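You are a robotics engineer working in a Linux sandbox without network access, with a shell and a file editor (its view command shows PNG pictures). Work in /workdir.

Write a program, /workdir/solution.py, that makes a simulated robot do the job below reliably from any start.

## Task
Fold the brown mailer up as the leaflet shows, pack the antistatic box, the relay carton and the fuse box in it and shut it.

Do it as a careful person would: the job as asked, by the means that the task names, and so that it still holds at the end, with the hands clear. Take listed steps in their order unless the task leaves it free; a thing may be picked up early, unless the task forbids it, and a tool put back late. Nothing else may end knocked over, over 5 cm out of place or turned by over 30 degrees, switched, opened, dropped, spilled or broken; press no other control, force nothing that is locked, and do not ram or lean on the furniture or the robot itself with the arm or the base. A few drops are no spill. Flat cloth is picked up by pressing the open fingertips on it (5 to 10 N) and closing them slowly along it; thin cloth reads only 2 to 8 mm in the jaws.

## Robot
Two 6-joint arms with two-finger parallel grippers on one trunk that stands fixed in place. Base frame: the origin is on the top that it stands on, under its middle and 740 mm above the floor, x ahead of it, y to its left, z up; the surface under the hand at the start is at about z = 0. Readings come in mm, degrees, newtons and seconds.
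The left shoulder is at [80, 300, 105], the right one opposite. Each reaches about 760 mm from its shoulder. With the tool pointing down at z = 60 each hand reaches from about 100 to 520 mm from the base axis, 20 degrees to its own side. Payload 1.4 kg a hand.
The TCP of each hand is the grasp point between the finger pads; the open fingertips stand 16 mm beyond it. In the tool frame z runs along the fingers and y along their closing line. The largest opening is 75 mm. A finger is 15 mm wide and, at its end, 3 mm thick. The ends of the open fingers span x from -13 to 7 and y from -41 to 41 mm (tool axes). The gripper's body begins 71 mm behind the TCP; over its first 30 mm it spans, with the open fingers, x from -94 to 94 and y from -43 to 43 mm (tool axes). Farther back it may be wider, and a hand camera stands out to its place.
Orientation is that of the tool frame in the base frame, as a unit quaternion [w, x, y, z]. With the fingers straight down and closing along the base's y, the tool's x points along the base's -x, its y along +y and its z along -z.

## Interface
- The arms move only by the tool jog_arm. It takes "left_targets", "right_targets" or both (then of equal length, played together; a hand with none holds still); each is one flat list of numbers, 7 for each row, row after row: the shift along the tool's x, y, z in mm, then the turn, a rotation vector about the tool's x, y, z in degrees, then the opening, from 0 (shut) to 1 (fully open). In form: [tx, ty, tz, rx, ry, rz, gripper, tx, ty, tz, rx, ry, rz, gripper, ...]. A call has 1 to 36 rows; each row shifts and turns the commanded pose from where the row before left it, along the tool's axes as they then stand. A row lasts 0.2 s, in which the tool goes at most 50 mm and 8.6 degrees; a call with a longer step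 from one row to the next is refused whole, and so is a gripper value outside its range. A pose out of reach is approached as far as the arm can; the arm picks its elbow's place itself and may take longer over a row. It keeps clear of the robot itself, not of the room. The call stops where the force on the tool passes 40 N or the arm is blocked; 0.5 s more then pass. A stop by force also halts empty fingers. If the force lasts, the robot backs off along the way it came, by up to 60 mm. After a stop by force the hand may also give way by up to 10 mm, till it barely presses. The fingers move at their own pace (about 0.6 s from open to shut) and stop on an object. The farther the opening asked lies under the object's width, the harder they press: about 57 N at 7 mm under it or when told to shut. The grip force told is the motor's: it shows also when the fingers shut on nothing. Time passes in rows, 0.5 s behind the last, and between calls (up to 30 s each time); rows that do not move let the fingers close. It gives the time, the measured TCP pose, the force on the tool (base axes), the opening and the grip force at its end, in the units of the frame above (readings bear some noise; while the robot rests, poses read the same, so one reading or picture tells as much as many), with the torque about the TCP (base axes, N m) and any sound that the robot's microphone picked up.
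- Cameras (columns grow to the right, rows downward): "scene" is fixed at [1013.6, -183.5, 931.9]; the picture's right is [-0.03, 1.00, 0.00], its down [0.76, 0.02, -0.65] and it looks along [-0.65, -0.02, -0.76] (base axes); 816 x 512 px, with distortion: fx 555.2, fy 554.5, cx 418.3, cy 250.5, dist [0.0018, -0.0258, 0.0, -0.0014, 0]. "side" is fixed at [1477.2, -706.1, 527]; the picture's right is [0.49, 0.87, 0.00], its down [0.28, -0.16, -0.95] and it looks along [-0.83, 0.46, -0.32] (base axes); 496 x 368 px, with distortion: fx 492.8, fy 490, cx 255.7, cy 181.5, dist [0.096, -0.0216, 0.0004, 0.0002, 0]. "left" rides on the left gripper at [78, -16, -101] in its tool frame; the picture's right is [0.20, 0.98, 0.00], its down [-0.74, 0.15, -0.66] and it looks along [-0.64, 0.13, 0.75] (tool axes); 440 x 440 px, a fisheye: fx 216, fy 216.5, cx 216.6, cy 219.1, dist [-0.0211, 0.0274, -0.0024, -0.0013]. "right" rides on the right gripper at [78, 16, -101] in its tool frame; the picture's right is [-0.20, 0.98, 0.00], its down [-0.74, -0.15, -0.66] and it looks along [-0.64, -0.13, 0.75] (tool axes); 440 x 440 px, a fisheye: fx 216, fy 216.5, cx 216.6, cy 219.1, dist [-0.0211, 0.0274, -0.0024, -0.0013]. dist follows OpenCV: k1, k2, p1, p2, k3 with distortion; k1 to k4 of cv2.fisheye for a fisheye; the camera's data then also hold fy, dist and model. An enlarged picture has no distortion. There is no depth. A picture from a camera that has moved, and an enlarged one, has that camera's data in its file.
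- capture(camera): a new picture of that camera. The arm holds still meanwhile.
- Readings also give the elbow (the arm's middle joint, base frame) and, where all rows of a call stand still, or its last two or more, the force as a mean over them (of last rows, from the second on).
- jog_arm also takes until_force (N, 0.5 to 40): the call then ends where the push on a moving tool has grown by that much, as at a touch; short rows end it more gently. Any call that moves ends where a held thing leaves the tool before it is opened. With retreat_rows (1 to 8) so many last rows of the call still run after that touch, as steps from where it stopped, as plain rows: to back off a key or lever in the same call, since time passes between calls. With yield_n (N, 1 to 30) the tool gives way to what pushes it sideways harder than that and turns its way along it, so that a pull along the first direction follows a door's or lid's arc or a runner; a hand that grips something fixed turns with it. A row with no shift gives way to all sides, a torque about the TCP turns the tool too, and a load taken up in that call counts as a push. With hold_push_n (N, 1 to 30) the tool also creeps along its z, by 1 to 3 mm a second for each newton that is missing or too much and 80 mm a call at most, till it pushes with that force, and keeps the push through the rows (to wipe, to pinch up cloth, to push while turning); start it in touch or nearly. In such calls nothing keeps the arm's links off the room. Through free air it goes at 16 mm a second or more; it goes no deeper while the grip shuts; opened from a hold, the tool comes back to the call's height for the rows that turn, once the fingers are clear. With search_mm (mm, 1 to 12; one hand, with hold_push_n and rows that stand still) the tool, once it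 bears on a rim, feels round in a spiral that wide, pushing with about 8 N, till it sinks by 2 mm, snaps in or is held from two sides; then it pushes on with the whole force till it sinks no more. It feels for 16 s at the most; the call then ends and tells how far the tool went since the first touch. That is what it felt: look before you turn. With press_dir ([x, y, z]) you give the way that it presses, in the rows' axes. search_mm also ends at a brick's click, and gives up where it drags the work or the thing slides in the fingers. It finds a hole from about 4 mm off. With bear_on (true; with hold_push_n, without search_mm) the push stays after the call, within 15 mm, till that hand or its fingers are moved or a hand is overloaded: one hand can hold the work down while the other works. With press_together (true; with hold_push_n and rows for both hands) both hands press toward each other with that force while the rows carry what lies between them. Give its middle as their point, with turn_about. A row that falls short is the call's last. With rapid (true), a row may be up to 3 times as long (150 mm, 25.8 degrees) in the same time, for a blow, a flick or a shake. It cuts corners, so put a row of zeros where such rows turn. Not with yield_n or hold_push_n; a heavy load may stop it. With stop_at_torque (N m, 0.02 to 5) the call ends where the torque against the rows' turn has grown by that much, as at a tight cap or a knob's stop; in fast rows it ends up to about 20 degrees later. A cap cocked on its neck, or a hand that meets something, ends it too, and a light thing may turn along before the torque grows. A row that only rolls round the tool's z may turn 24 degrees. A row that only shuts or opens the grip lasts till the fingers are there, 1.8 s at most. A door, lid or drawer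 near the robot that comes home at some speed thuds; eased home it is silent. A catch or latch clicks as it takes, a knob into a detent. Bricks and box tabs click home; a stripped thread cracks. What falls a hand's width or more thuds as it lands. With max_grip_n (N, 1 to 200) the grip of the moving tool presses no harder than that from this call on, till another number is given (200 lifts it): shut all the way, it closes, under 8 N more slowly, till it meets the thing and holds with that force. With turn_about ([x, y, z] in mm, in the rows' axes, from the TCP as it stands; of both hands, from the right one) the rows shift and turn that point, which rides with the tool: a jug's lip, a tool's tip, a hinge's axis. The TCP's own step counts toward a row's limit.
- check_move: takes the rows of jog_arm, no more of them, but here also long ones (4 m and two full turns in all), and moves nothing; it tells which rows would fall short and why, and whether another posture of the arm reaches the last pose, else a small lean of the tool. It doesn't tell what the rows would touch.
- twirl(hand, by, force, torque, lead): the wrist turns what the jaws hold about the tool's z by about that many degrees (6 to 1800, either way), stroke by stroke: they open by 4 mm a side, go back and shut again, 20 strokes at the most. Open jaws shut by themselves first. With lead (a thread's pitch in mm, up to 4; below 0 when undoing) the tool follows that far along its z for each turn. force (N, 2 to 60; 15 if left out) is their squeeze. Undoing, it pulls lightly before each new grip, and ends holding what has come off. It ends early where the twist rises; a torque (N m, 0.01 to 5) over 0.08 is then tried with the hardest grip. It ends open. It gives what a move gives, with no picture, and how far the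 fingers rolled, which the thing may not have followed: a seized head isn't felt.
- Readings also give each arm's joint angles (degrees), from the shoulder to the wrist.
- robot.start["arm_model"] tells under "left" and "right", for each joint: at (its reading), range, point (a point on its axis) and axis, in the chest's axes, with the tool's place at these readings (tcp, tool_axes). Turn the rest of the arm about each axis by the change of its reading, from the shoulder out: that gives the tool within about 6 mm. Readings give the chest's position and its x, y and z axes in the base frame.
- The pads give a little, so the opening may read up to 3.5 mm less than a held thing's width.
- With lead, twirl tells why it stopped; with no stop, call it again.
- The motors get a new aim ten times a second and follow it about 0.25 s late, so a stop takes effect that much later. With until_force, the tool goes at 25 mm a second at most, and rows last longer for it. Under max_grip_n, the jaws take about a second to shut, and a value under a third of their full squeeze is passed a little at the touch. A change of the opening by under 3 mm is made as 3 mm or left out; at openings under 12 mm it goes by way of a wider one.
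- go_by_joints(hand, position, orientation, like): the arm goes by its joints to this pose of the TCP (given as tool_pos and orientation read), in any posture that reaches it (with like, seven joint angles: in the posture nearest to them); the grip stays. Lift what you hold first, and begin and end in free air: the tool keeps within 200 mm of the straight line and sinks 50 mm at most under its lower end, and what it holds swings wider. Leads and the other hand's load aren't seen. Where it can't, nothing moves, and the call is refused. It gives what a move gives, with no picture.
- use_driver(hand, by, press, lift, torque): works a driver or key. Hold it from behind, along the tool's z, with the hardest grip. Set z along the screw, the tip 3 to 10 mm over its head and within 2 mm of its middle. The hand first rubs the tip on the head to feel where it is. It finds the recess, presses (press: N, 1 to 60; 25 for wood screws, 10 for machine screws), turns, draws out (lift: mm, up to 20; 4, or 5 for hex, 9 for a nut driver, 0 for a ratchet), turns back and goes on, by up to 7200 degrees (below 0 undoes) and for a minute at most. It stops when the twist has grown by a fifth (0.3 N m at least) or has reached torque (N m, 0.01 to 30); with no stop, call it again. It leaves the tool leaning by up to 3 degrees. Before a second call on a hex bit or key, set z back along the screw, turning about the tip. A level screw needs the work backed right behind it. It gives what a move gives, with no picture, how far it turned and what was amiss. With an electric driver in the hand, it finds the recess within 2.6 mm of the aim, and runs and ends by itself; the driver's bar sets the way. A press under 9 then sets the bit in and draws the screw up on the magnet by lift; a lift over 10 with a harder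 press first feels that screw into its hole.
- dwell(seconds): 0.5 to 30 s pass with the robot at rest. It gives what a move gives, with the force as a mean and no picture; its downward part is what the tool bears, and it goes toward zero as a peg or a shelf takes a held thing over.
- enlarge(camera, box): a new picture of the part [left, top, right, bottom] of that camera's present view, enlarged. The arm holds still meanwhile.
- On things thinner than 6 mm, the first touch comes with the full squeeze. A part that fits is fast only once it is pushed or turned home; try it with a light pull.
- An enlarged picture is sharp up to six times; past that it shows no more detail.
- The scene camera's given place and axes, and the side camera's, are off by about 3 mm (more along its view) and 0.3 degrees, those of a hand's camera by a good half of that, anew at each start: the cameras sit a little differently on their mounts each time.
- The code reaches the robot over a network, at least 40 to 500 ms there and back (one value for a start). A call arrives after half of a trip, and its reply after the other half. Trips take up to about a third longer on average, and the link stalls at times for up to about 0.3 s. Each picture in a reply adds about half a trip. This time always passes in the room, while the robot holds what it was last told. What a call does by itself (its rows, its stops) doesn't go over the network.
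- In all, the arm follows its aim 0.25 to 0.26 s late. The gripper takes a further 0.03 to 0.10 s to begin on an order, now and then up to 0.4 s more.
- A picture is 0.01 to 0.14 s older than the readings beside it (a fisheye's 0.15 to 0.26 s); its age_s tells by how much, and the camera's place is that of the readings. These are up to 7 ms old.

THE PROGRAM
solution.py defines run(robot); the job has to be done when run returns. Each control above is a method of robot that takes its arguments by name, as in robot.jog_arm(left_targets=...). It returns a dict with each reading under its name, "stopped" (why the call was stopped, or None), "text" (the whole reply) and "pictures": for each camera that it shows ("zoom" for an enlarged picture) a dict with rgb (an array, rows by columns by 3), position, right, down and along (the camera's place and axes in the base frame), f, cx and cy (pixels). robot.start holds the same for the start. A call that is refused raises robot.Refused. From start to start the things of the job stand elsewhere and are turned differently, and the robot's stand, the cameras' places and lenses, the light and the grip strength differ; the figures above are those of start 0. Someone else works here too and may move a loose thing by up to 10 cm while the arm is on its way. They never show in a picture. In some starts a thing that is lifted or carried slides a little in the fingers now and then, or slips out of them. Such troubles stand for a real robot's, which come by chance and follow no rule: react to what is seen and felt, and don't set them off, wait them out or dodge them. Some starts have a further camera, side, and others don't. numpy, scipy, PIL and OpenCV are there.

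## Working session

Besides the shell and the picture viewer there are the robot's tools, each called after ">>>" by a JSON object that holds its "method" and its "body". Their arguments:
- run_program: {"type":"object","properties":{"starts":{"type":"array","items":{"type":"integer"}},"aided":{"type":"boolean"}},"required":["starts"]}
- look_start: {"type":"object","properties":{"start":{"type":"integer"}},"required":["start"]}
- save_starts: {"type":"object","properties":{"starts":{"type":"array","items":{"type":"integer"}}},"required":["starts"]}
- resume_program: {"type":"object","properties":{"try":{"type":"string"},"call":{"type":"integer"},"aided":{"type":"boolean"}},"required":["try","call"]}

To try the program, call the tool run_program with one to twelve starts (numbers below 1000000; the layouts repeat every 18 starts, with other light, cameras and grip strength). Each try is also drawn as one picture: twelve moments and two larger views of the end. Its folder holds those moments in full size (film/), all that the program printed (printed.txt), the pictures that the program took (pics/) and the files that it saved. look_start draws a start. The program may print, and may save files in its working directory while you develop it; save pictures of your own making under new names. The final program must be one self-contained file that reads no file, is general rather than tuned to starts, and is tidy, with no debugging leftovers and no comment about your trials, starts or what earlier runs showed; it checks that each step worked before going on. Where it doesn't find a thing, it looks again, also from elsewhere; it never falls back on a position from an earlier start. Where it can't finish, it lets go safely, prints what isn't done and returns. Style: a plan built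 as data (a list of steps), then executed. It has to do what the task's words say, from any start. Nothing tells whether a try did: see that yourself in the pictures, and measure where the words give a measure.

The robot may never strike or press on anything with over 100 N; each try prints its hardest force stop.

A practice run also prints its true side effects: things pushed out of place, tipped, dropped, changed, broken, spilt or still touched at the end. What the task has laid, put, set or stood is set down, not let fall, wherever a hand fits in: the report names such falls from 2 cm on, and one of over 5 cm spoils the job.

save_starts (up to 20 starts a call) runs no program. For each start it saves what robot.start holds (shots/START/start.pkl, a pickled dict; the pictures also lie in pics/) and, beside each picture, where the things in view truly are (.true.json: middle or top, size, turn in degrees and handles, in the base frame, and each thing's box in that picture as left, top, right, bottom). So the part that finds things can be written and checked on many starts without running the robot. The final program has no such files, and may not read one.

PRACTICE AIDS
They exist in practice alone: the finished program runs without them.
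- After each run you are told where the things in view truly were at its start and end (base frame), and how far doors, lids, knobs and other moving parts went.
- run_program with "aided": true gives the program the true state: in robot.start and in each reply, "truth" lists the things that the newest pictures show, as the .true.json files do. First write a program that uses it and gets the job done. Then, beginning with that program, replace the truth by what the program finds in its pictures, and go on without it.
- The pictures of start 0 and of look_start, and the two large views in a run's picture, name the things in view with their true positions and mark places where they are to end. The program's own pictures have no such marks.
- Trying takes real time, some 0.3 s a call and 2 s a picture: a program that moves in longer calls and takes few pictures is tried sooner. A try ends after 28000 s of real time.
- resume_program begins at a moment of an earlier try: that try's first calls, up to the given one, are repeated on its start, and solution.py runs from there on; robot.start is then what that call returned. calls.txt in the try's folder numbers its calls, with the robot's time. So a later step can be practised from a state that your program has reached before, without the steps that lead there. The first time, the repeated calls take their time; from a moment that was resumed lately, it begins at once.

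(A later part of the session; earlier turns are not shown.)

```bash
cd /workdir; cat dev/tap.py; cat dev/sh.sh dev/ov.sh; cat dev/build.py
```

```text
"""harness: logs, truth comparison, dataset, resume"""
import sys,pickle,glob,os,traceback,time; sys.path[:0]=['/workdir/src']
from plan import *
np.set_printoptions(suppress=True,precision=1,linewidth=200)
NAMES={'back wall':'back','front wall':'front','lid':'lid','tuck flap':'tuck'}
for w,k in(('right','+'),('left','-')):
    for a,b in(('back ear','back ear'),('front ear','front ear'),('inner wall','inner'),('outer wall','outer'),('wall top','top'),('lid wing','wing')): NAMES[f'{w} {a}']=b+k
short=lambda n:''.join(w[0] for w in n.rstrip('+-').split()).upper().replace('T','T' if n=='tuck' else 't')+(n[-1] if n[-1] in'+-' else '')
f0=lambda v:','.join(f'{x:.0f}' for x in v)
class Tap:
    def __init__(s,robot): s.robot,s.start,s.Refused,s.calls,s.A,s.P,s.t,s.fresh=robot,robot.start,robot.Refused,0,{},{},0,set(); s.see(robot.start)
    def __getstate__(s): return {k:v for k,v in s.__dict__.items() if k not in('robot','Refused')}
    def __setstate__(s,d): s.__dict__.update(d)
    def see(s,r):
        t=r.get('truth') or []; s.t=r.get('t',s.t)
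        for x in t['things'] if isinstance(t,dict) else t:
            n=NAMES.get(x['name'][13:])
            if n and 'now' in x: s.A[n]=x['now']; s.fresh.add(n)
            elif 'centre' in x and 'yaw' in x: s.P[x['name']]=(*x['centre'],x['yaw'],x.get('tilt',0)); s.fresh.add(x['name'])
    def __getattr__(s,name):
        if name.startswith('_') or name=='robot': raise AttributeError(name)
        def call(**kw):
            s.calls+=1
            try: r=getattr(s.robot,name)(**kw)
            except s.Refused as e: print('  REFUSED',name,str(e)[:150]); raise
            s.see(r); s.W={h:r.get(h+'_wrist_force',s.__dict__.get('W',{}).get(h)) for h in HANDS}
            if name=='jog_arm':
                extra=[l for l in r['text'].split('\n') if not l.startswith(('t:','left_','right_','chest','truth','stops so far','hardest press')) and 'joints allow' not in l]
                if extra: print(f'  NOTE c{s.calls}',' / '.join(extra)[:170])
            return r
        return call
def _slim(v):
    d={k:x for k,x in v.__dict__.items() if k not in('log','tint','maps')}; d['lens']={k:x for k,x in v.lens.items() if k!='rgb'}; return d
View.__getstate__=_slim
def pack_view(v):
    L=dict(v.lens); L['rgb']=cv2.imencode('.png',L['rgb'])[1]; return dict(camera=v.camera,lens=L,T=v.T,table=v.table,posture=getattr(v,'posture',None))
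class Lab(Job):
    aid=True; D=np.eye(4); step=''; n=0; detail=''; probe=False; share=''
    def truth(s):
        b=s.rig.robot.P.get('brown mailer'); return None if b is None else s.D@place(b[0],b[1],b[3])
    def off(s,T,U): D=inv(T)@U; return f'({D[0,3]:.1f},{D[1,3]:.1f},{heading(D):.1f})'
    def save(s,kind,views,**kw):
        tap=s.rig.robot; s.n+=1
        pickle.dump(dict(kind=kind,step=s.step,views=[pack_view(v) for v in views],M=s.M,angles=dict(s.angles),true=s.truth(),A=dict(tap.A),P=dict(tap.P),fresh=set(tap.fresh),D=s.D,table=s.table,
            q={h:(a.q,a.offset,a.opening) for h,a in s.rig.arm.items()},model=tap.start['arm_model'],**kw),open(f'{"probe" if kind=="probe" else "look"}{s.n:02d}.pkl','wb'))
    def calibrate(s,stations):
        V=Job.calibrate(s,stations); E=s.eyes; s.D=np.eye(4); T=s.truth()
        print(' calib',len(E.sightings),'sightings',''.join(v.camera[:2]+' ' for v,*_ in E.sightings),'rms',np.sqrt((E.misfit**2).mean()).round(2),'L',E.errors['left'][6:],'R',E.errors['right'][6:],'M-true',T is not None and s.off(T,s.M))
        s.save('calib',V)
        if T is not None: s.D=s.M@inv(T)
        return V
    def spot(s,item,views,z=0,near=None):
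        r=Job.spot(s,item,views,z,near); b=s.rig.robot.P.get(item.name)
        if near is not None: s.save('spot',views,item=item.name,T=item.T,found=r)
        if r and b: U=s.D@place(b[0],b[1],b[3]); U=U@place(0,0,180*(abs(heading(inv(U)@item.T))>90)); print('  spot',item.name[:5],views[0].camera,len(views),f0(b),s.off(U,item.T))
        else: print('  spot',item.name[:5],r,item.T is not None and f0([*item.T[:2,3],heading(item.T)]))
        return r
    def measure(s,views,expected):
        tap=s.rig.robot; s.save('look',views,expected=expected); T=s.truth(); was=s.M
        ok=True
        if s.aid: s.M=T; s.angles.update(tap.A)
        else: ok=Job.measure(s,views,expected)
        show=[c for c in PANELS if c in expected or (c in tap.fresh and abs(tap.A.get(c,0)-s.angles[c])>6 and not(c[-1] in'+-' and is_rolled(s.angles,c[-1]) and 'wing' not in c))]
        print(f' look{s.n} {s.share} t={tap.t:.0f} M=({f0([*s.M[:2,3],heading(s.M)])}) moved{s.off(was,s.M)}',*([] if s.aid or T is None else ['err'+s.off(T,s.M)]),*[f'{short(c)}={s.angles[c]:.0f}'+(f'[{tap.A[c]:.0f}]' if c in tap.A and not s.aid else '') for c in show],
              *([f'tilt {tap.P["brown mailer"][4]}'] if T is not None and tap.P['brown mailer'][4] else []))
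        tap.fresh.clear(); return ok
    def note(s,tag,*hands):
        tap=s.rig.robot
        if tag.startswith('share'): s.share=tag[6:]; return
        if s.probe and hands and not tag.startswith(('press','top','shut','pry')): h=hands[0]; tap.fresh.clear(); s.save('probe',[s.eyes.capture(h.name)],tag=tag,bend=h.arm.bend,goal=h.arm.goal,command=h.arm.command)
        o=f'   . {tag} c{tap.calls}'
        for h in hands:
            a=h.arm; p=h.tip(); o+=f' {h.name[0]}({f0(p)}) e({f0(p-apply(h.local(a.fk(a.goal)),TIP))}) o{a.opening:.1f} g{a.squeeze:.0f}'
            if a.opening>20: o+=' F'+'/'.join(','.join(f'{x:.1f}' for x in h.tip(finger(k,a.opening-3))) for k in(1,-1))
        if s.detail and tag.startswith(s.detail): tap.enlarge(camera=h.name,box=[140,160,300,260])
        o+=' N'+'/'.join(f'{np.linalg.norm(tap.W[h]):.0f}' for h in HANDS)
        T=s.truth(); o+=' '+' '.join(f'{short(c)}={v:.0f}' for c,v in tap.A.items() if abs(v-s.angles[c])>3)
        print(o,s.off(s.M,T) if T is not None else '')
def find_state(pattern,t):
    """the saved state, among runs matching the pattern, whose last call ended at time t"""
    for d in sorted(glob.glob(f'/workdir/runs/{pattern}_start*'),reverse=True):
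        if not os.path.exists(d+'/calls.txt') or not os.path.exists(d+'/out.txt'): continue
        T={l.split()[0]:l.split()[1] for l in open(d+'/calls.txt') if len(l.split())>2}
        for l in open(d+'/out.txt'):
            if l.startswith(('#','END')):
                c=l.split()[-2][1:]
                if c in T and abs(float(T[c])-t)<0.06:
                    f=f"{d}/step{int(l.split()[0][1:]):02d}.pkl" if l[0]=='#' else sorted(glob.glob(d+'/step*.pkl'))[-1]
                    print('resumed',f[14:]); return pickle.load(open(f,'rb'))
def go(robot,aid=True,last=99,resume=None,first=0,after=None,probe=False):
    sys.stdout=open('out.txt','w',buffering=1)
    try:
        if resume:
            j=find_state(resume,robot.start['t']); tap=j.rig.robot; tap.robot,tap.Refused=robot,robot.Refused; first=j.next
            for it in j.items: it.__class__=Item
        else:
            j=Lab(Tap(robot)); tap=j.rig.robot; j.step='survey'; j.aid=aid
            carry_out(j,Step('survey',j.survey,done=lambda:j.near is not None,look=False))
        j.aid=aid; j.probe=probe
        for i,st in list(enumerate(make_plan(j)))[first:last+1]:
            j.next=i; j.step=st.name; pickle.dump(j,open(f'step{i:02d}.pkl','wb')); print(f'#{i} {st.name} c{tap.calls} t={tap.t:.0f}')
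            carry_out(j,st)
        j.next=last+1; pickle.dump(j,open(f'step{last+1:02d}.pkl','wb')); print(f'END c{tap.calls} t={tap.t:.0f}')
        if after: after(j)
    except Failed as e: print('FAILED',e)
    except Exception: print(traceback.format_exc()[-900:])
#!/bin/bash
# sh.sh RUN FROMSTEP TOSTEP PATTERN START... : compact log lines
r=$1; a=$2; b=$3; p=$4; shift 4
for s in "$@"; do echo "== $s"; sed -n "/^#$a /,/^#$b /p" runs/${r}_start$s/out.txt | grep -E "$p" | sed -E 's/ (t|I)[+-]=[0-9]+//g; s/(fold [0-9]+)\.[0-9]+/\1/; s/ c[0-9]+ / /; s/^ +\. //' | cut -c1-${W:-150} | head -${N:-40}; done
#!/bin/bash
# ov.sh RUN : retries and troubles per start
for d in runs/$1_start*; do s=${d##*start}; echo "== $s: $(awk '/^#/{if(n>1)printf "%s x%d; ",k,n; k=$1; n=0} /^ look/{n++} END{if(n>1)printf "%s x%d",k,n}' $d/out.txt) clicks $(grep -o 'click' $d/out.txt | wc -l) $(tail -2 $d/out.txt | head -1 | grep -o ' L=.*')"; grep -vE '^( |#|END)' $d/out.txt | cut -c1-130 | sort | uniq -c; done
"""concatenate src into one file, without the dev notes"""
import re,sys,ast
out=[]
for m in 'core shape sight track hand fold job plan'.split():
    s=open(f'/workdir/src/{m}.py').read()
    s=re.sub(r'^from (core|shape|sight|track|hand|fold|job) import \*\n+','',s,flags=re.M)
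    s=re.sub(r'^ *(hand\.job|self)\.note\(.*\n','',s,flags=re.M)
    s=s.replace('    def note(self, *args):\n        pass\n\n','')
    s=re.sub(r'^ *self\.misfit = .*\n','',s,flags=re.M)
    out.append(s.strip('\n'))
s=open('/workdir/src/head.txt').read()+'\n\n\n'.join(out)+'\n'
ast.parse(s); assert 'note' not in s
open(sys.argv[1] if len(sys.argv)>1 else '/workdir/out/built.py','w').write(s); print(len(s.split('\n')),'lines')
```

```bash
cd /workdir; dev/ov.sh 069; W=170 N=70 dev/sh.sh 069 6 7 '.' 62 | cut -c1-175
```

```text
== 54: #5 x2;  clicks 4 
== 55: #1 x2; #5 x2;  clicks 4 
== 56: #10 x2;  clicks 4 
== 57: #1 x3;  clicks 4 
== 58: #1 x2; #25 x3;  clicks 4 
      1 set the things aside: the fuse box is not in the fingers
== 59: #1 x3; #5 x2; #6 x2; #19 x2;  clicks 4 
      1 pack the antistatic box: the antistatic box is not in the fingers
== 60: #1 x2; #19 x2;  clicks 4 
      1 pack the antistatic box: the antistatic box is not in the fingers
== 61: #6 x5; #7 x2;  clicks 4 
== 62: #1 x2; #6 x6 clicks 0 
      1 FAILED pry up the front wall
== 63: #1 x2;  clicks 4 
== 66: #1 x2; #5 x2; #25 x3;  clicks 4 
== 67: #1 x2; #5 x2;  clicks 4 
== 62
#6 pry up the front wall t=321
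pry down r(58,-106,-5) e(-0,-1,-0) o73.9 g0 F58.6,-142.6,-6.1/56.6,-68.8,-3.1 N1/18  (-0.1,1.6,-0.3)
pry shut r(57,-108,-5) e(-1,-3,-1) o53.1 g12 F57.8,-134.7,-5.9/56.7,-81.7,-3.9 N0/20  (-0.4,-3.4,0.7)
  NOTE right hand out of reach, approached as far as the arm can: row 1 (row 1: the arm can't take that pose from this posture; short by 0.0 mm and 3.0 degrees)
pry down r(65,-112,-5) e(1,-1,0) o75.0 g0 F65.9,-149.9,-5.7/64.9,-74.9,-4.3 N0/23  (-1.3,-1.3,-0.3)
pry shut r(66,-108,-5) e(1,3,0) o56.7 g14 F66.5,-136.5,-6.1/65.4,-79.8,-4.3 N1/22  (-1.5,-4.3,-0.3)
pry down r(64,-110,-5) e(1,-1,-0) o75.0 g0 F64.8,-147.9,-5.7/64.1,-72.9,-4.5 N1/23  (-2.2,-0.3,-1.3)
pry shut r(64,-105,-5) e(1,4,-0) o56.9 g7 F64.8,-133.0,-6.4/64.2,-76.1,-4.5 N1/22  (-3.4,-2.2,-0.3)
pry 12 r(64,-101,2) e(-0,3,1) o52.5 g0 F64.3,-126.9,6.7/63.6,-75.2,-2.6 N1/21  (-3.4,-2.2,-0.3)
pry 37 r(64,-93,13) e(-0,6,-0) o51.9 g0 F64.1,-114.0,27.4/64.4,-71.6,-2.4 N1/25  (-3.4,-2.2,-0.3)
 look10 0.84 t=393 M=(305,-39,92) moved(-4.7,-8.7,-0.4) err(-0.2,-2.6,-0.1) F=0[0]
pry down r(59,-106,-4) e(-0,-1,-0) o74.1 g0 F59.4,-143.2,-5.8/58.6,-69.1,-2.6 N1/19  (0.2,2.6,0.1)
pry shut r(59,-108,-4) e(-0,-3,-0) o52.9 g8 F58.9,-134.6,-5.4/58.5,-81.7,-3.5 N1/19  (-0.1,-2.4,0.1)
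  NOTE right hand out of reach, approached as far as the arm can: row 1 (row 1: the arm can't take that pose from this posture; short by 0.0 mm and 3.0 degrees)
pry down r(67,-115,-4) e(1,-2,1) o75.0 g0 F66.8,-152.2,-3.9/66.7,-77.2,-3.8 N1/23  (-2.9,0.8,-0.9)
pry shut r(67,-107,-5) e(2,6,0) o53.5 g10 F67.5,-133.6,-5.5/67.2,-80.1,-4.0 N1/23  (-3.0,-1.2,-0.9)
pry down r(64,-106,-4) e(1,-1,1) o75.0 g1 F64.4,-143.3,-4.0/64.0,-68.3,-3.5 N1/21  (-4.7,4.9,-1.9)
pry shut r(65,-100,-4) e(1,5,0) o56.7 g14 F64.9,-128.0,-5.3/64.5,-71.3,-3.6 N1/20  (-4.8,2.9,-1.9)
pry 12 r(64,-96,3) e(-0,3,1) o50.8 g0 F64.4,-121.2,7.7/64.0,-71.3,-1.8 N1/21  (-4.9,1.9,-0.9)
pry 37 r(64,-88,14) e(-1,6,-0) o50.4 g0 F63.7,-108.9,28.2/64.2,-67.9,-1.1 N1/24  (-4.9,1.9,-0.9)
  NOTE right hand out of reach, approached as far as the arm can: row 1 (row 1: the arm can't take that pose from this posture; short by 0.0 mm and 4.0 degrees)
 look11 0.83 t=462 M=(308,-46,91) moved(-7.1,-2.8,-1.0) err(-1.1,-3.7,-0.1) F=0[0]
pry down r(60,-105,-2) e(-1,-0,-0) o74.5 g0 F60.5,-142.4,-3.8/59.0,-67.9,-0.6 N1/18 W+=6 (1.1,3.7,0.1)
pry shut r(59,-108,-3) e(-1,-3,-1) o52.1 g1 F59.9,-133.9,-3.9/59.0,-81.9,-2.0 N1/18 W+=6 (0.9,-1.3,1.1)
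  NOTE right hand out of reach, approached as far as the arm can: row 1 (row 1: the arm can't take that pose from this posture; short by 0.0 mm and 3.0 degrees)
pry down r(63,-113,-3) e(1,-1,0) o75.0 g1 F64.3,-150.5,-3.3/62.7,-75.5,-2.6 N1/20 W+=6 (-0.0,1.8,0.1)
pry shut r(64,-107,-3) e(1,6,-0) o55.0 g6 F64.4,-134.4,-3.9/63.1,-79.4,-2.5 N1/20 W+=6 (-1.1,-1.2,0.1)
pry down r(58,-103,-3) e(0,-1,0) o75.0 g0 F58.8,-140.5,-3.3/58.0,-65.5,-2.5 N1/22 W+=6 (-2.0,2.8,-0.9)
pry shut r(58,-100,-3) e(0,3,-0) o61.3 g14 F58.8,-130.1,-4.0/57.9,-68.9,-2.6 N1/22 W+=6 (-3.0,0.9,-0.9)
pry 12 r(58,-97,6) e(-0,2,2) o61.3 g14 F58.2,-127.3,11.0/57.2,-66.9,0.1 N1/23 F=12 W+=6 (-3.0,0.9,-0.9)
pry 37 r(57,-87,16) e(-1,7,-1) o50.8 g0 F57.6,-107.3,30.3/57.4,-65.9,0.8 N1/23 W+=6 (-2.1,-0.2,-0.9)
 look12 0.81 t=530 M=(311,-50,91) moved(-3.8,-2.9,-0.2) err(-0.7,-1.8,-0.3) F=1[2]
pry down r(55,-105,-5) e(-1,-0,-0) o74.1 g0 F56.1,-142.1,-6.2/54.6,-68.1,-3.8 N1/17 W+=6 (0.7,1.8,0.3)
pry shut r(55,-107,-5) e(-1,-2,-1) o57.1 g11 F55.9,-135.6,-6.1/54.9,-78.5,-4.2 N1/19 W+=6 (0.5,-5.2,0.3)
pry down r(59,-109,-5) e(0,-1,-1) o74.5 g0 F59.6,-146.6,-6.9/58.3,-72.2,-3.5 N1/20 W+=6 (1.5,-5.2,0.3)
pry shut r(58,-114,-5) e(-0,-5,-1) o57.1 g13 F58.6,-142.1,-6.4/58.1,-85.0,-4.5 N0/20 W+=6 (-0.7,-10.2,1.3)
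pry down r(59,-117,-5) e(0,-1,-0) o74.5 g0 F60.2,-154.5,-7.0/58.4,-80.1,-3.9 N1/20 W+=6 (-0.7,-10.2,1.3)
pry shut r(59,-120,-6) e(-0,-3,-1) o59.0 g9 F59.7,-149.2,-6.6/58.5,-90.3,-4.6 N0/20 W+=6 (-1.8,-15.2,2.3)
pry 12 r(57,-115,1) e(-1,4,0) o51.0 g0 F57.9,-140.2,4.5/57.0,-89.8,-3.1 N1/20 W+=6 (-1.9,-16.2,2.3)
pry 37 r(58,-108,11) e(-0,7,-2) o50.4 g0 F58.9,-129.0,24.8/58.1,-86.6,-2.4 N1/22 W+=6 (-1.9,-16.2,2.3)
 look13 0.80 t=604 M=(326,-51,93) moved(-1.4,-15.2,2.3) err(-0.7,-1.0,-0.0) F=0[2]
slide [140   0   3] [-140    0    3] [-10.5   3.1   0. ] [-9.4  1.8  0. ] z [np.float64(1.0), np.float64(2.0)] N10/9 T=0 (15.2,22.0,-2.0)
slide [140   0   3] [-140    0    3] [-0.6 -1.1  0. ] [ 0.6 -2.2  0. ] z [np.float64(1.0), np.float64(2.0)] N10/10 T=0 (19.7,29.7,-2.0)
 look14 0.82 t=623 M=(296,-34,92) moved(-1.5,-5.1,1.5) err(-0.8,-1.1,0.1)
pry down r(58,-105,-5) e(-0,-1,-0) o73.9 g0 F58.8,-142.0,-6.1/57.9,-68.2,-3.4 N1/19 T=0 W+=6 (0.8,1.1,-0.1)
pry shut r(58,-106,-5) e(-0,-2,-1) o60.1 g10 F58.3,-136.4,-5.8/57.8,-76.4,-3.9 N1/19 T=0 W+=6 (0.6,-4.9,-0.1)
  NOTE right hand out of reach, approached as far as the arm can: row 1 (row 1: the arm can't take that pose from this posture; short by 0.0 mm and 3.0 degrees)
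pry down r(64,-106,-5) e(0,-1,0) o75.0 g0 F64.2,-143.9,-5.4/63.0,-68.9,-4.2 N1/21 T=0 W+=6 (-1.3,0.1,-1.1)
pry shut r(64,-103,-5) e(1,2,0) o60.9 g11 F64.5,-133.8,-5.5/63.4,-73.0,-4.0 N1/22 T=0 W+=6 (-1.4,-3.9,-1.1)
pry down r(62,-106,-5) e(0,-1,-0) o74.8 g0 F62.0,-142.9,-5.5/61.3,-68.2,-3.9 N1/20 T=0 W+=6 (-2.2,2.2,-2.1)
pry shut r(62,-104,-5) e(1,0,-0) o58.6 g10 F62.9,-133.1,-5.5/62.1,-74.5,-4.0 N1/19 T=0 W+=6 (-3.4,-2.8,-1.1)
pry 12 r(62,-102,4) e(-0,1,2) o58.6 g10 F62.6,-131.0,9.4/61.6,-73.4,-1.0 N1/20 F=12 T=0 W+=6 (-3.4,-2.8,-1.1)
pry 37 r(61,-92,14) e(-1,6,0) o52.7 g0 F61.3,-113.9,29.2/61.1,-70.8,-1.0 N1/22 T=0 W+=6 (-3.4,-3.8,-1.1)
  NOTE right hand out of reach, approached as far as the arm can: row 1 (row 1: the arm can't take that pose from this posture; short by 0.0 mm and 4.0 degrees)
 look15 0.81 t=699 M=(305,-40,91) moved(-5.9,-8.2,-0.5) err(-0.5,-2.5,-0.3) F=1[2]
FAILED pry up the front wall
```

```bash
cd /workdir; for s in 54 55 56 57 58 59 60 61 63 66 67; do W=150 N=22 dev/sh.sh 069 6 7 'pry (down|shut|37)|look|NOTE' $s | sed 's/NOTE right hand out of reach.*short by/OOR/; s/NOTE left hand out of reach.*short by/OOR/'; done; grep -h calib runs/069_start6[12]/out.txt runs/069_start59/out.txt
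```

```text
== 54
pry down r(59,-107,-0) e(-0,-1,0) o74.2 g0 F58.8,-143.7,-2.2/58.7,-69.6,1.2 N1/19  (0.4,1.8,0.4)
pry shut r(59,-107,-1) e(-0,-1,-0) o63.3 g12 F58.6,-138.7,-2.3/58.6,-75.5,0.7 N1/18  (0.3,-3.2,0.4)
pry 37 r(58,-99,19) e(0,2,-0) o63.2 g11 F58.7,-125.6,36.3/58.3,-72.3,2.4 N1/19 F=35 (0.3,-3.2,0.4)
 look10 0.85 t=319 M=(298,-32,92) moved(0.1,-3.8,0.3) err(-0.3,-1.6,-0.1) F=11[10]
== 55
pry down l(58,-105,2) e(-1,-0,-0) o74.9 g0 F58.4,-142.1,0.4/58.5,-67.2,3.0 N19/1  (-0.2,1.1,0.9)
pry shut l(59,-104,2) e(-1,0,-0) o65.0 g8 F58.7,-136.2,0.4/58.6,-71.3,3.0 N20/1  (-0.1,-0.9,-0.1)
pry 37 l(60,-96,22) e(2,2,-0) o64.6 g7 F60.4,-123.1,39.8/60.3,-69.1,4.3 N17/0 F=36 (-0.1,-0.9,-0.1)
 look12 0.86 t=429 M=(294,30,88) moved(-0.3,-0.5,-0.0) err(-0.2,-0.6,-0.9) F=14[12]
== 56
pry down l(59,-106,-0) e(-0,-1,0) o74.9 g0 F58.7,-143.0,-1.6/58.4,-68.1,0.9 N21/1  (0.5,3.4,-0.3)
pry shut l(59,-105,-1) e(-0,0,-0) o65.1 g9 F59.0,-137.1,-1.8/58.3,-72.1,0.7 N19/2  (0.6,1.4,-0.3)
pry 37 l(58,-96,20) e(-0,3,-0) o64.8 g7 F58.7,-122.6,37.8/57.9,-68.5,2.1 N18/1 F=36 (0.6,1.4,-0.3)
 look10 0.89 t=341 M=(296,33,88) moved(-0.3,0.9,0.2) err(-0.8,-2.5,0.5) F=12[12]
== 57
pry down l(58,-105,-6) e(0,-1,-1) o74.2 g0 F58.7,-142.0,-6.7/57.8,-67.9,-4.9 N19/1  (-1.3,1.6,-0.4)
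pry shut l(58,-106,-6) e(-0,-2,-1) o60.7 g9 F58.1,-136.7,-6.8/57.5,-76.0,-5.0 N19/1  (-0.0,-4.4,-0.4)
  OOR 0.0 mm and 3.0
pry down l(60,-104,-6) e(-0,-0,0) o74.6 g0 F60.0,-141.8,-6.0/59.3,-67.2,-5.1 N22/1  (-0.2,-0.4,0.6)
pry shut l(60,-101,-6) e(0,3,0) o63.4 g13 F60.6,-132.8,-6.4/59.8,-69.4,-5.0 N19/2  (0.8,-1.3,0.6)
pry 37 l(59,-89,18) e(-1,6,3) o63.1 g12 F59.3,-115.0,36.1/57.9,-63.5,-0.4 N23/1 F=37 (0.8,-1.3,0.6)
  OOR 0.0 mm and 4.0
 look13 0.86 t=423 M=(298,37,88) moved(2.4,-3.6,0.1) err(1.6,-1.3,-0.5) F=13[11]
== 58
pry down r(59,-106,-2) e(0,-1,0) o74.9 g0 F58.9,-143.7,-3.6/58.9,-68.9,-0.7 N1/21  (-0.7,1.4,0.2)
pry shut r(59,-106,-2) e(0,-0,-0) o62.3 g9 F58.7,-137.0,-3.4/58.7,-74.7,-0.9 N1/22  (-0.8,-2.6,0.2)
pry 37 r(58,-96,19) e(-0,4,2) o62.3 g8 F58.4,-121.9,36.5/58.0,-69.9,2.2 N1/21 F=36 (-0.8,-2.6,0.2)
 look13 0.83 t=361 M=(298,-35,93) moved(-0.3,-4.5,0.4) err(0.5,-1.9,0.2) F=10[10]
== 59
pry down r(58,-105,-2) e(-1,-0,0) o75.0 g0 F58.0,-142.5,-3.3/58.3,-67.6,-0.5 N1/20  (0.6,1.4,-0.2)
pry shut r(58,-104,-2) e(-1,1,0) o67.6 g10 F57.7,-138.0,-3.0/57.9,-70.5,-0.3 N1/21  (0.5,-0.6,-0.2)
pry down r(61,-108,-2) e(1,-1,-0) o74.2 g0 F61.5,-144.7,-3.5/60.8,-70.5,-0.3 N1/19  (-0.2,7.4,-1.2)
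pry shut r(61,-106,-2) e(-0,0,-0) o55.9 g11 F60.7,-134.0,-3.5/60.3,-78.2,-0.7 N1/21  (-0.4,2.4,-1.2)
pry down r(57,-105,-2) e(0,-1,-0) o74.8 g0 F57.2,-142.7,-3.0/57.4,-67.9,-0.0 N1/18  (-2.3,5.5,-2.2)
pry shut r(58,-104,-2) e(0,1,-0) o60.3 g9 F57.7,-133.7,-2.9/57.8,-73.5,-0.2 N1/20  (-2.4,2.5,-1.2)
pry 37 r(57,-93,15) e(-1,5,-2) o51.1 g0 F56.8,-114.3,29.3/56.8,-71.5,1.5 N1/17  (-1.4,1.4,-1.2)
 look13 0.84 t=380 M=(293,-33,90) moved(-1.2,1.7,-1.7) err(0.2,-1.7,-0.5) F=0[0]
pry down r(59,-107,-2) e(0,-1,0) o74.8 g0 F58.8,-144.0,-3.6/59.1,-69.2,-0.5 N1/20  (-0.2,1.7,0.5)
pry shut r(59,-106,-2) e(-0,-1,0) o65.0 g9 F58.7,-138.9,-3.5/58.9,-74.0,-0.7 N1/19  (-0.2,-0.3,0.5)
pry 37 r(57,-97,19) e(-2,3,0) o64.8 g7 F57.3,-124.5,36.3/57.2,-70.1,1.2 N1/20 F=35 (-0.2,-0.3,0.5)
 look14 0.84 t=410 M=(295,-34,91) moved(-0.7,-1.2,0.1) err(-0.5,-1.9,-0.3) F=12[11]
== 60
pry down l(58,-106,-1) e(0,-1,-0) o74.7 g0 F58.0,-143.1,-2.6/57.8,-68.4,-0.0 N21/1  (1.4,1.3,0.4)
pry shut l(58,-105,-1) e(-0,-0,-0) o65.1 g10 F57.6,-138.0,-2.7/57.4,-73.0,-0.1 N21/0  (1.5,-1.7,-0.6)
pry 37 l(56,-95,20) e(-2,5,0) o64.8 g8 F56.1,-121.9,37.2/55.3,-67.7,1.8 N20/0 F=36 (1.5,-1.7,-0.6)
 look11 0.87 t=335 M=(298,31,88) moved(-0.1,-0.9,0.1) err(-1.5,-1.2,-0.3) F=12[11]
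== 61
pry down l(58,-106,-7) e(-0,-1,-1) o74.1 g0 F58.4,-143.4,-8.1/57.5,-69.3,-5.6 N19/1 T=0 (1.1,3.3,0.3)
pry shut l(58,-110,-7) e(-0,-4,-1) o51.6 g4 F57.8,-135.3,-8.1/57.5,-83.7,-6.3 N17/1 T=0 (2.3,-1.7,-0.7)
pry down l(58,-113,-7) e(0,-1,-1) o74.1 g0 F58.7,-149.7,-8.4/58.3,-75.7,-6.4 N20/1 T=0 (2.2,-0.7,-0.7)
pry shut l(58,-113,-8) e(-0,-1,-1) o56.4 g12 F58.2,-141.1,-8.4/58.0,-84.7,-6.7 N19/1 T=0 (2.4,-6.7,-1.7)
pry down l(59,-113,-7) e(1,-1,-1) o74.4 g0 F59.8,-150.6,-8.6/58.5,-76.3,-5.8 N20/1 T=0 (2.4,-5.7,-0.7)
pry shut l(59,-115,-7) e(0,-2,-1) o58.2 g10 F59.3,-143.6,-8.4/58.5,-85.5,-6.6 N18/1 T=0 (2.6,-9.7,-1.7)
pry 37 l(57,-102,13) e(-2,7,2) o50.1 g0 F56.8,-123.2,26.5/56.2,-81.3,-1.0 N21/1 T=0 (2.6,-9.7,-1.7)
 look11 0.77 t=424 M=(309,36,87) moved(1.6,-13.7,-1.3) err(-0.9,-4.0,0.4) F=-0[0]
pry down l(58,-105,-8) e(0,-1,-1) o74.4 g0 F58.7,-142.2,-9.2/57.8,-67.9,-6.0 N19/1 T=0 (0.9,4.0,-0.4)
pry shut l(58,-108,-8) e(0,-4,-1) o53.7 g8 F58.2,-134.7,-9.0/57.7,-81.1,-7.2 N19/0 T=0 (1.2,-1.0,-0.4)
pry down l(59,-112,-8) e(0,-1,-1) o74.4 g0 F59.9,-149.3,-9.1/58.7,-74.9,-6.9 N19/2 T=0 (1.2,-1.0,-0.4)
pry shut l(59,-114,-8) e(-0,-2,-1) o56.4 g12 F59.4,-141.9,-9.4/58.6,-85.5,-7.6 N21/1 T=0 (2.7,-7.9,-1.4)
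pry down l(58,-116,-8) e(-0,-1,-1) o74.1 g0 F59.0,-153.1,-9.5/57.6,-79.1,-6.8 N19/1 T=0 (2.6,-6.9,-1.4)
pry shut l(58,-120,-9) e(-0,-4,-1) o56.1 g7 F58.6,-147.6,-9.4/57.9,-91.5,-7.6 N19/1 T=0 (2.9,-11.9,-2.4)
pry 37 l(56,-108,12) e(-2,7,3) o51.0 g0 F56.2,-128.8,26.1/55.5,-86.2,-1.9 N21/0 T=0 (2.9,-11.9,-2.4)
 look12 0.86 t=488 M=(324,37,85) moved(1.8,-15.5,-1.6) err(-1.0,-3.6,-0.2) F=-0[0]
 look13 0.87 t=507 M=(295,35,89) moved(2.7,-4.3,-1.2) err(-0.6,-2.4,0.2)
pry down l(58,-106,-7) e(1,-1,-1) o74.4 g0 F58.8,-143.0,-8.5/57.7,-68.6,-5.9 N18/2  (0.6,2.4,-0.2)
pry shut l(57,-108,-8) e(0,-3,-1) o56.4 g9 F57.8,-135.8,-8.7/57.1,-79.4,-6.7 N19/1  (1.7,-2.5,-1.2)
pry down l(61,-109,-7) e(0,-1,-1) o74.4 g0 F60.9,-145.8,-8.7/60.1,-71.5,-6.0 N20/1  (0.7,-2.6,-0.2)
pry shut l(60,-111,-8) e(0,-3,-1) o59.7 g10 F60.7,-140.9,-8.8/60.2,-81.3,-7.0 N21/1  (1.9,-7.5,-1.2)
pry down l(59,-115,-8) e(0,-1,-1) o74.1 g0 F59.7,-151.6,-9.2/58.9,-77.6,-6.2 N20/1  (1.9,-6.5,-1.2)
== 63
pry down r(57,-105,0) e(-0,-1,0) o74.5 g0 F56.2,-142.7,-1.3/56.9,-68.3,2.2 N2/20  (0.2,1.8,-0.0)
pry shut r(57,-105,1) e(-0,0,0) o66.0 g9 F56.2,-137.8,-1.1/56.8,-71.9,2.1 N2/21  (0.1,-1.2,-0.0)
pry 37 r(57,-97,21) e(0,2,-1) o64.0 g13 F56.5,-124.0,38.4/56.7,-70.5,3.3 N1/19 F=36 (0.1,-1.2,-0.0)
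 look10 0.81 t=290 M=(294,-33,92) moved(0.3,1.0,-0.3) err(-0.9,-0.7,0.8) F=12[12]
== 66
pry down l(57,-106,0) e(-0,-1,-0) o74.8 g1 F57.4,-143.5,-0.8/57.5,-68.7,1.7 N20/1  (1.1,2.1,-0.5)
pry shut l(58,-105,1) e(0,0,-0) o65.8 g10 F58.0,-138.0,-0.5/58.0,-72.2,1.9 N22/1  (1.1,0.1,-0.5)
pry 37 l(58,-97,21) e(-0,2,-1) o64.7 g10 F57.8,-123.4,39.0/57.6,-69.8,2.8 N19/1 F=36 (1.1,0.1,-0.5)
 look12 0.87 t=338 M=(293,32,89) moved(-0.2,-0.2,0.0) err(-1.3,-1.3,0.5) F=12[12]
== 67
pry down r(59,-104,-3) e(0,-1,0) o74.6 g0 F58.7,-141.5,-4.1/58.8,-67.0,-1.2 N1/19  (1.2,1.2,-0.4)
pry shut r(58,-104,-3) e(-1,-0,0) o62.6 g11 F57.8,-134.9,-3.8/58.0,-72.4,-1.2 N2/20  (0.0,-1.7,-0.4)
pry 37 r(58,-93,19) e(0,4,2) o62.6 g10 F58.4,-119.6,36.3/58.0,-67.4,1.8 N0/21 F=36 (0.0,-1.7,-0.4)
 look11 0.88 t=333 M=(291,-31,91) moved(-0.2,0.8,-0.3) err(-0.4,-1.5,0.1) F=13[11]
 calib 11 sightings le ri sc le ri sc le ri sc sc si  rms 0.66 L [ 0.1  0.8 -0.7  1.6 -0.3  3.1] R [-0.  -1.1  1.3 -2.2 -1.7  4.1] M-true (3.8,-3.1,0.5)
 calib 28 sightings le ri sc le ri sc le ri sc sc si le ri sc le ri sc le ri sc le ri sc le ri sc sc si  rms 0.81 L [-1.   1.2 -0.2  1.9 -0.5  2.2] R [ 0.7 -0.9  1.4 -2.9 -2.1  4.4] M-true (8.1,2.4,0.5)
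 calib 11 sightings le ri sc le ri sc le ri sc sc si  rms 0.49 L [ 0.5  0.1  0.7 -2.8  1.8  1.3] R [ 0.1  0.7 -0.3 -0.8 -1.2  0.3] M-true (-1.7,-4.5,-0.2)
 calib 28 sightings le ri sc le ri sc le ri sc sc si le ri sc le ri sc le ri sc le ri sc le ri sc sc si  rms 0.57 L [ 1.5 -0.7  1.1 -3.2  2.1  2.3] R [-0.4  0.1  0.3 -0.4 -1.4 -0.3] M-true (-2.4,-1.5,-0.5)
 calib 11 sightings le ri sc le ri sc le ri sc sc si  rms 0.37 L [-0.7  0.1  0.2  0.  -0.9 -3.2] R [-0.5  0.2 -0.4  0.3 -1.4  0.8] M-true (0.4,-1.8,0.2)
 calib 28 sightings le ri sc le ri sc le ri sc sc si le ri sc le ri sc le ri sc le ri sc le ri sc sc si  rms 0.48 L [-0.7  0.3  0.   0.3 -1.4 -3.5] R [-0.6  0.1  0.   0.2 -1.4  0.6] M-true (1.5,2.3,-0.1)
```

```bash
cd /workdir; for s in 54 55 56 57 58 59 60 61 62 63 66 67; do echo "$s slide: $(grep -h 'slide \[' runs/069_start$s/out.txt | grep -o 'z \[.*\]' | sed 's/np.float64//g; s/[()]//g; s/z //; s/\.0//g' | head -8| tr '\n' ' ') pry: $(grep -h 'pry down' runs/069_start$s/out.txt | grep -o '[lr]([-0-9,]*)' | sed -E 's/\([-0-9]+,[-0-9]+,/(/' | head -5 | tr '\n' ' ')"; done; head -5 runs/069_start62/calls.txt; W=190 N=60 dev/sh.sh 069 13 14 '.' 57;  W=190 N=60 dev/sh.sh 069 18 19 '.' 57
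```

```text
54 slide: [3, 3] [3, 3] [2, 2] [3, 2] [2, 3] [2, 3] [3, 3] [3, 3]  pry: r(3) r(-0) r(-2) 
55 slide: [2, 1] [3, 1] [3, 1] [2, 2] [2, 2] [2, 2] [3, 2] [2, 2]  pry: l(3) l(2) r(-1) l(0) l(0) 
56 slide: [1, 2] [1, 2] [2, 2] [2, 2] [2, 2] [2, 1] [2, 1]  pry: l(2) l(-0) r(-4) l(-3) 
57 slide: [2, 2] [2, 1] [2, 1] [2, 5] [2, 5] [2, 5] [2, 6] [2, 6]  pry: l(1) l(-2) l(-2) l(-6) l(-6) 
58 slide: [5, 2] [5, 2] [5, 2] [4, 2] [4, 2] [4, 2] [3, 2] [3, 2]  pry: r(2) r(-2) r(-3) 
59 slide: [1, 3] [-0, 3] [-1, 4] [4, 3] [3, 3] [3, 3] [3, 2] [3, 2]  pry: r(2) r(-2) r(-2) r(-2) r(-2) 
60 slide: [4, 3] [4, 3] [4, 3] [2, 1] [2, 1] [1, 1] [3, 3] [4, 3]  pry: l(6) l(-1) r(-3) l(-3) l(-3) 
61 slide: [3, 4] [2, 4] [2, 4] [3, 4] [3, 4] [3, 4] [2, 5] [2, 5]  pry: l(-1) l(-3) l(-3) l(-7) l(-7) 
62 slide: [-1, 2] [-1, 2] [0, 1] [1, 1] [1, 2] [1, 2] [1, 2] [1, 2]  pry: r(2) r(2) r(-5) r(-5) r(-5) 
63 slide: [0, 4] [0, 4] [-0, 4] [-1, 3] [-1, 3] [-2, 3] [1, 4] [1, 4]  pry: r(6) r(0) r(-0) 
66 slide: [2, -2] [3, -2] [3, -2] [2, 0] [3, 3] [2, 3] [3, 2] [3, 2]  pry: l(2) l(2) l(0) r(-5) l(-1) 
67 slide: [3, 2] [3, 2] [3, 1] [3, 1] [3, 1] [3, 1] [2, 2] [2, 2]  pry: r(2) r(-3) r(-4) 
1 0.2 s capture
2 3.6 s jog_arm
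3 3.9 s capture
4 4.3 s capture
5 4.8 s capture
== 57
#13 roll a side wall over and lock it t=626
wall pinch l(64,-73,43) e(-1,-0,-1) o2.6 g51 N2/0 L=-21 T=0 (-0.8,-1.1,0.6)
wall held l(65,-65,41) e(0,2,-3) o2.6 g50 N14/1 F=89 L=-21 O-=34 T=0 (-0.8,-1.1,0.6)
again r(107,-5,71) e(5,1,-0) o32.2 g0 F114.0,-4.8,56.4/99.0,-5.7,84.9 N15/5 F=89 L=-21 O-=90 FE-=90 T=0 (-0.8,-1.1,0.6)
over 81 r(104,-5,68) e(0,1,-0) o32.4 g0 F115.4,-4.8,55.9/93.3,-5.1,79.6 N14/7 F=89 L=-21 O-=90 FE-=90 T=0 (-0.8,-1.1,0.6)
over 76 r(104,-5,64) e(3,1,-0) o32.6 g1 F117.1,-4.7,54.1/91.9,-5.0,74.8 N14/7 F=89 L=-21 O-=90 FE-=90 T=0 (-0.8,-1.1,0.6)
over 69 r(106,-5,62) e(1,1,3) o32.6 g2 F119.0,-4.9,53.2/92.0,-5.1,71.4 N15/8 F=89 L=-21 O-=90 FE-=90 T=0 (-0.8,-1.1,0.6)
over 58 r(104,-6,50) e(-3,-0,0) o32.9 g3 F118.2,-6.1,42.5/89.1,-6.2,57.8 N16/7 F=89 L=-21 O-=90 FE-=90 T=0 (-0.8,-1.1,0.6)
over 45 r(96,-8,32) e(-3,-2,-9) o30.0 g1 F111.0,-8.0,28.7/81.8,-7.9,35.7 N14/4 F=89 L=-21 O-=90 FE-=90 T=0 (-0.8,-1.1,0.6)
in r(95,-9,17) e(-12,-3,-2) o31.7 g0 F110.6,-8.8,18.4/79.0,-8.9,16.4 N14/4 F=89 L=-21 O-=90 FE-=90 T=0 (-0.8,-1.1,0.6)
shut r(104,-9,18) e(-1,-3,-8) o8.4 g51 N15/6 F=88 L=-21 O-=90 FE-=90 T=0 (2.2,-1.1,-0.4)
  NOTE heard: click, click
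down r(104,-10,15) e(-1,-4,3) o9.1 g13 N14/19 F=88 L=-21 O-=90 FE-=90 T=0 (2.2,-1.1,-0.4)
 look20 0.85 t=684 M=(370,32,90) moved(0.7,-2.1,-0.2) err(-0.6,-1.0,-0.8) F=89[89] B=90[88] O-=90[90][99]
#14 fold a back ear in t=684
== 57
#18 roll a side wall over and lock it t=824
again l(104,-9,73) e(3,-3,2) o31.7 g0 F111.3,-8.6,58.5/96.6,-8.9,86.5 N5/20 O+=90 BE+=90 FE+=90 L=-21 W-=6 (0.5,0.7,0.1)
over 81 l(101,-9,70) e(-0,-3,2) o31.9 g1 F112.2,-9.3,58.6/90.5,-9.4,82.0 N6/21 O+=90 BE+=90 FE+=90 L=-21 W-=6 (0.5,0.7,0.1)
over 76 l(98,-10,64) e(-0,-4,-1) o32.2 g2 F110.9,-10.2,53.9/86.1,-10.0,74.5 N5/22 O+=90 BE+=90 FE+=90 L=-21 W-=6 (0.5,0.7,0.1)
over 69 l(100,-10,55) e(1,-4,-4) o32.2 g2 F113.4,-10.2,46.2/86.4,-10.0,63.6 N4/21 O+=89 BE+=90 FE+=90 L=-21 W-=6 (0.5,0.7,0.1)
over 58 l(101,-10,48) e(-0,-4,-2) o32.2 g2 F115.0,-10.0,40.7/86.2,-9.8,55.0 N5/21 O+=89 BE+=90 FE+=90 L=-21 W-=6 (0.5,0.7,0.1)
over 45 l(91,-9,38) e(-5,-3,-2) o31.9 g1 F106.5,-8.9,34.3/75.6,-8.7,42.3 N5/22 O+=89 BE+=90 FE+=90 L=-21 W-=6 (0.5,0.7,0.1)
in l(90,-9,19) e(-12,-3,-1) o32.2 g1 F106.0,-9.0,20.0/73.8,-9.0,17.8 N6/21 O+=89 BE+=90 FE+=90 L=-21 W-=6 (0.5,0.7,0.1)
shut l(100,-11,22) e(-5,-5,-4) o8.4 g41 N8/21 O+=90 BE+=90 FE+=90 L=-21 W-=6 (-0.5,-0.3,0.1)
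  NOTE heard: click, click
down l(100,-12,16) e(-5,-6,4) o9.1 g14 N20/20 O+=90 BE+=90 FE+=90 L=-21 W-=6 (-0.5,-0.3,0.1)
 look25 0.79 t=878 M=(371,39,90) moved(3.3,-0.5,-0.4) err(3.8,-0.2,-0.5) F=90[89] B=91[89] O+=89[90][98]
#19 pack the antistatic box t=878
```

```bash
cd /workdir; ls runs/069_start57 runs/069_start57/film
```

```text
runs/069_start57:
calls.txt
film
film.png
look01.pkl
look02.pkl
look03.pkl
look04.pkl
look05.pkl
look06.pkl
look07.pkl
look08.pkl
look09.pkl
look10.pkl
look11.pkl
look12.pkl
look13.pkl
look14.pkl
look15.pkl
look16.pkl
look17.pkl
look18.pkl
look19.pkl
look20.pkl
look21.pkl
look22.pkl
look23.pkl
look24.pkl
look25.pkl
look26.pkl
look27.pkl
look28.pkl
look29.pkl
look30.pkl
look31.pkl
look32.pkl
look33.pkl
look34.pkl
look35.pkl
look36.pkl
look37.pkl
look38.pkl
out.txt
pics
printed.txt
solution.py
step00.pkl
step01.pkl
step02.pkl
step03.pkl
step04.pkl
step05.pkl
step06.pkl
step07.pkl
step08.pkl
step09.pkl
step10.pkl
step100.pkl
step11.pkl
step12.pkl
step13.pkl
step14.pkl
step15.pkl
step16.pkl
step17.pkl
step18.pkl
step19.pkl
step20.pkl
step21.pkl
step22.pkl
step23.pkl
step24.pkl
step25.pkl
step26.pkl

runs/069_start57/film:
00_0s.png
01_28s.png
02_74s.png
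03_127s.png
04_190s.png
05_275s.png
06_461s.png
07_571s.png
08_708s.png
09_878s.png
10_1035s.png
11_1254s.png
```

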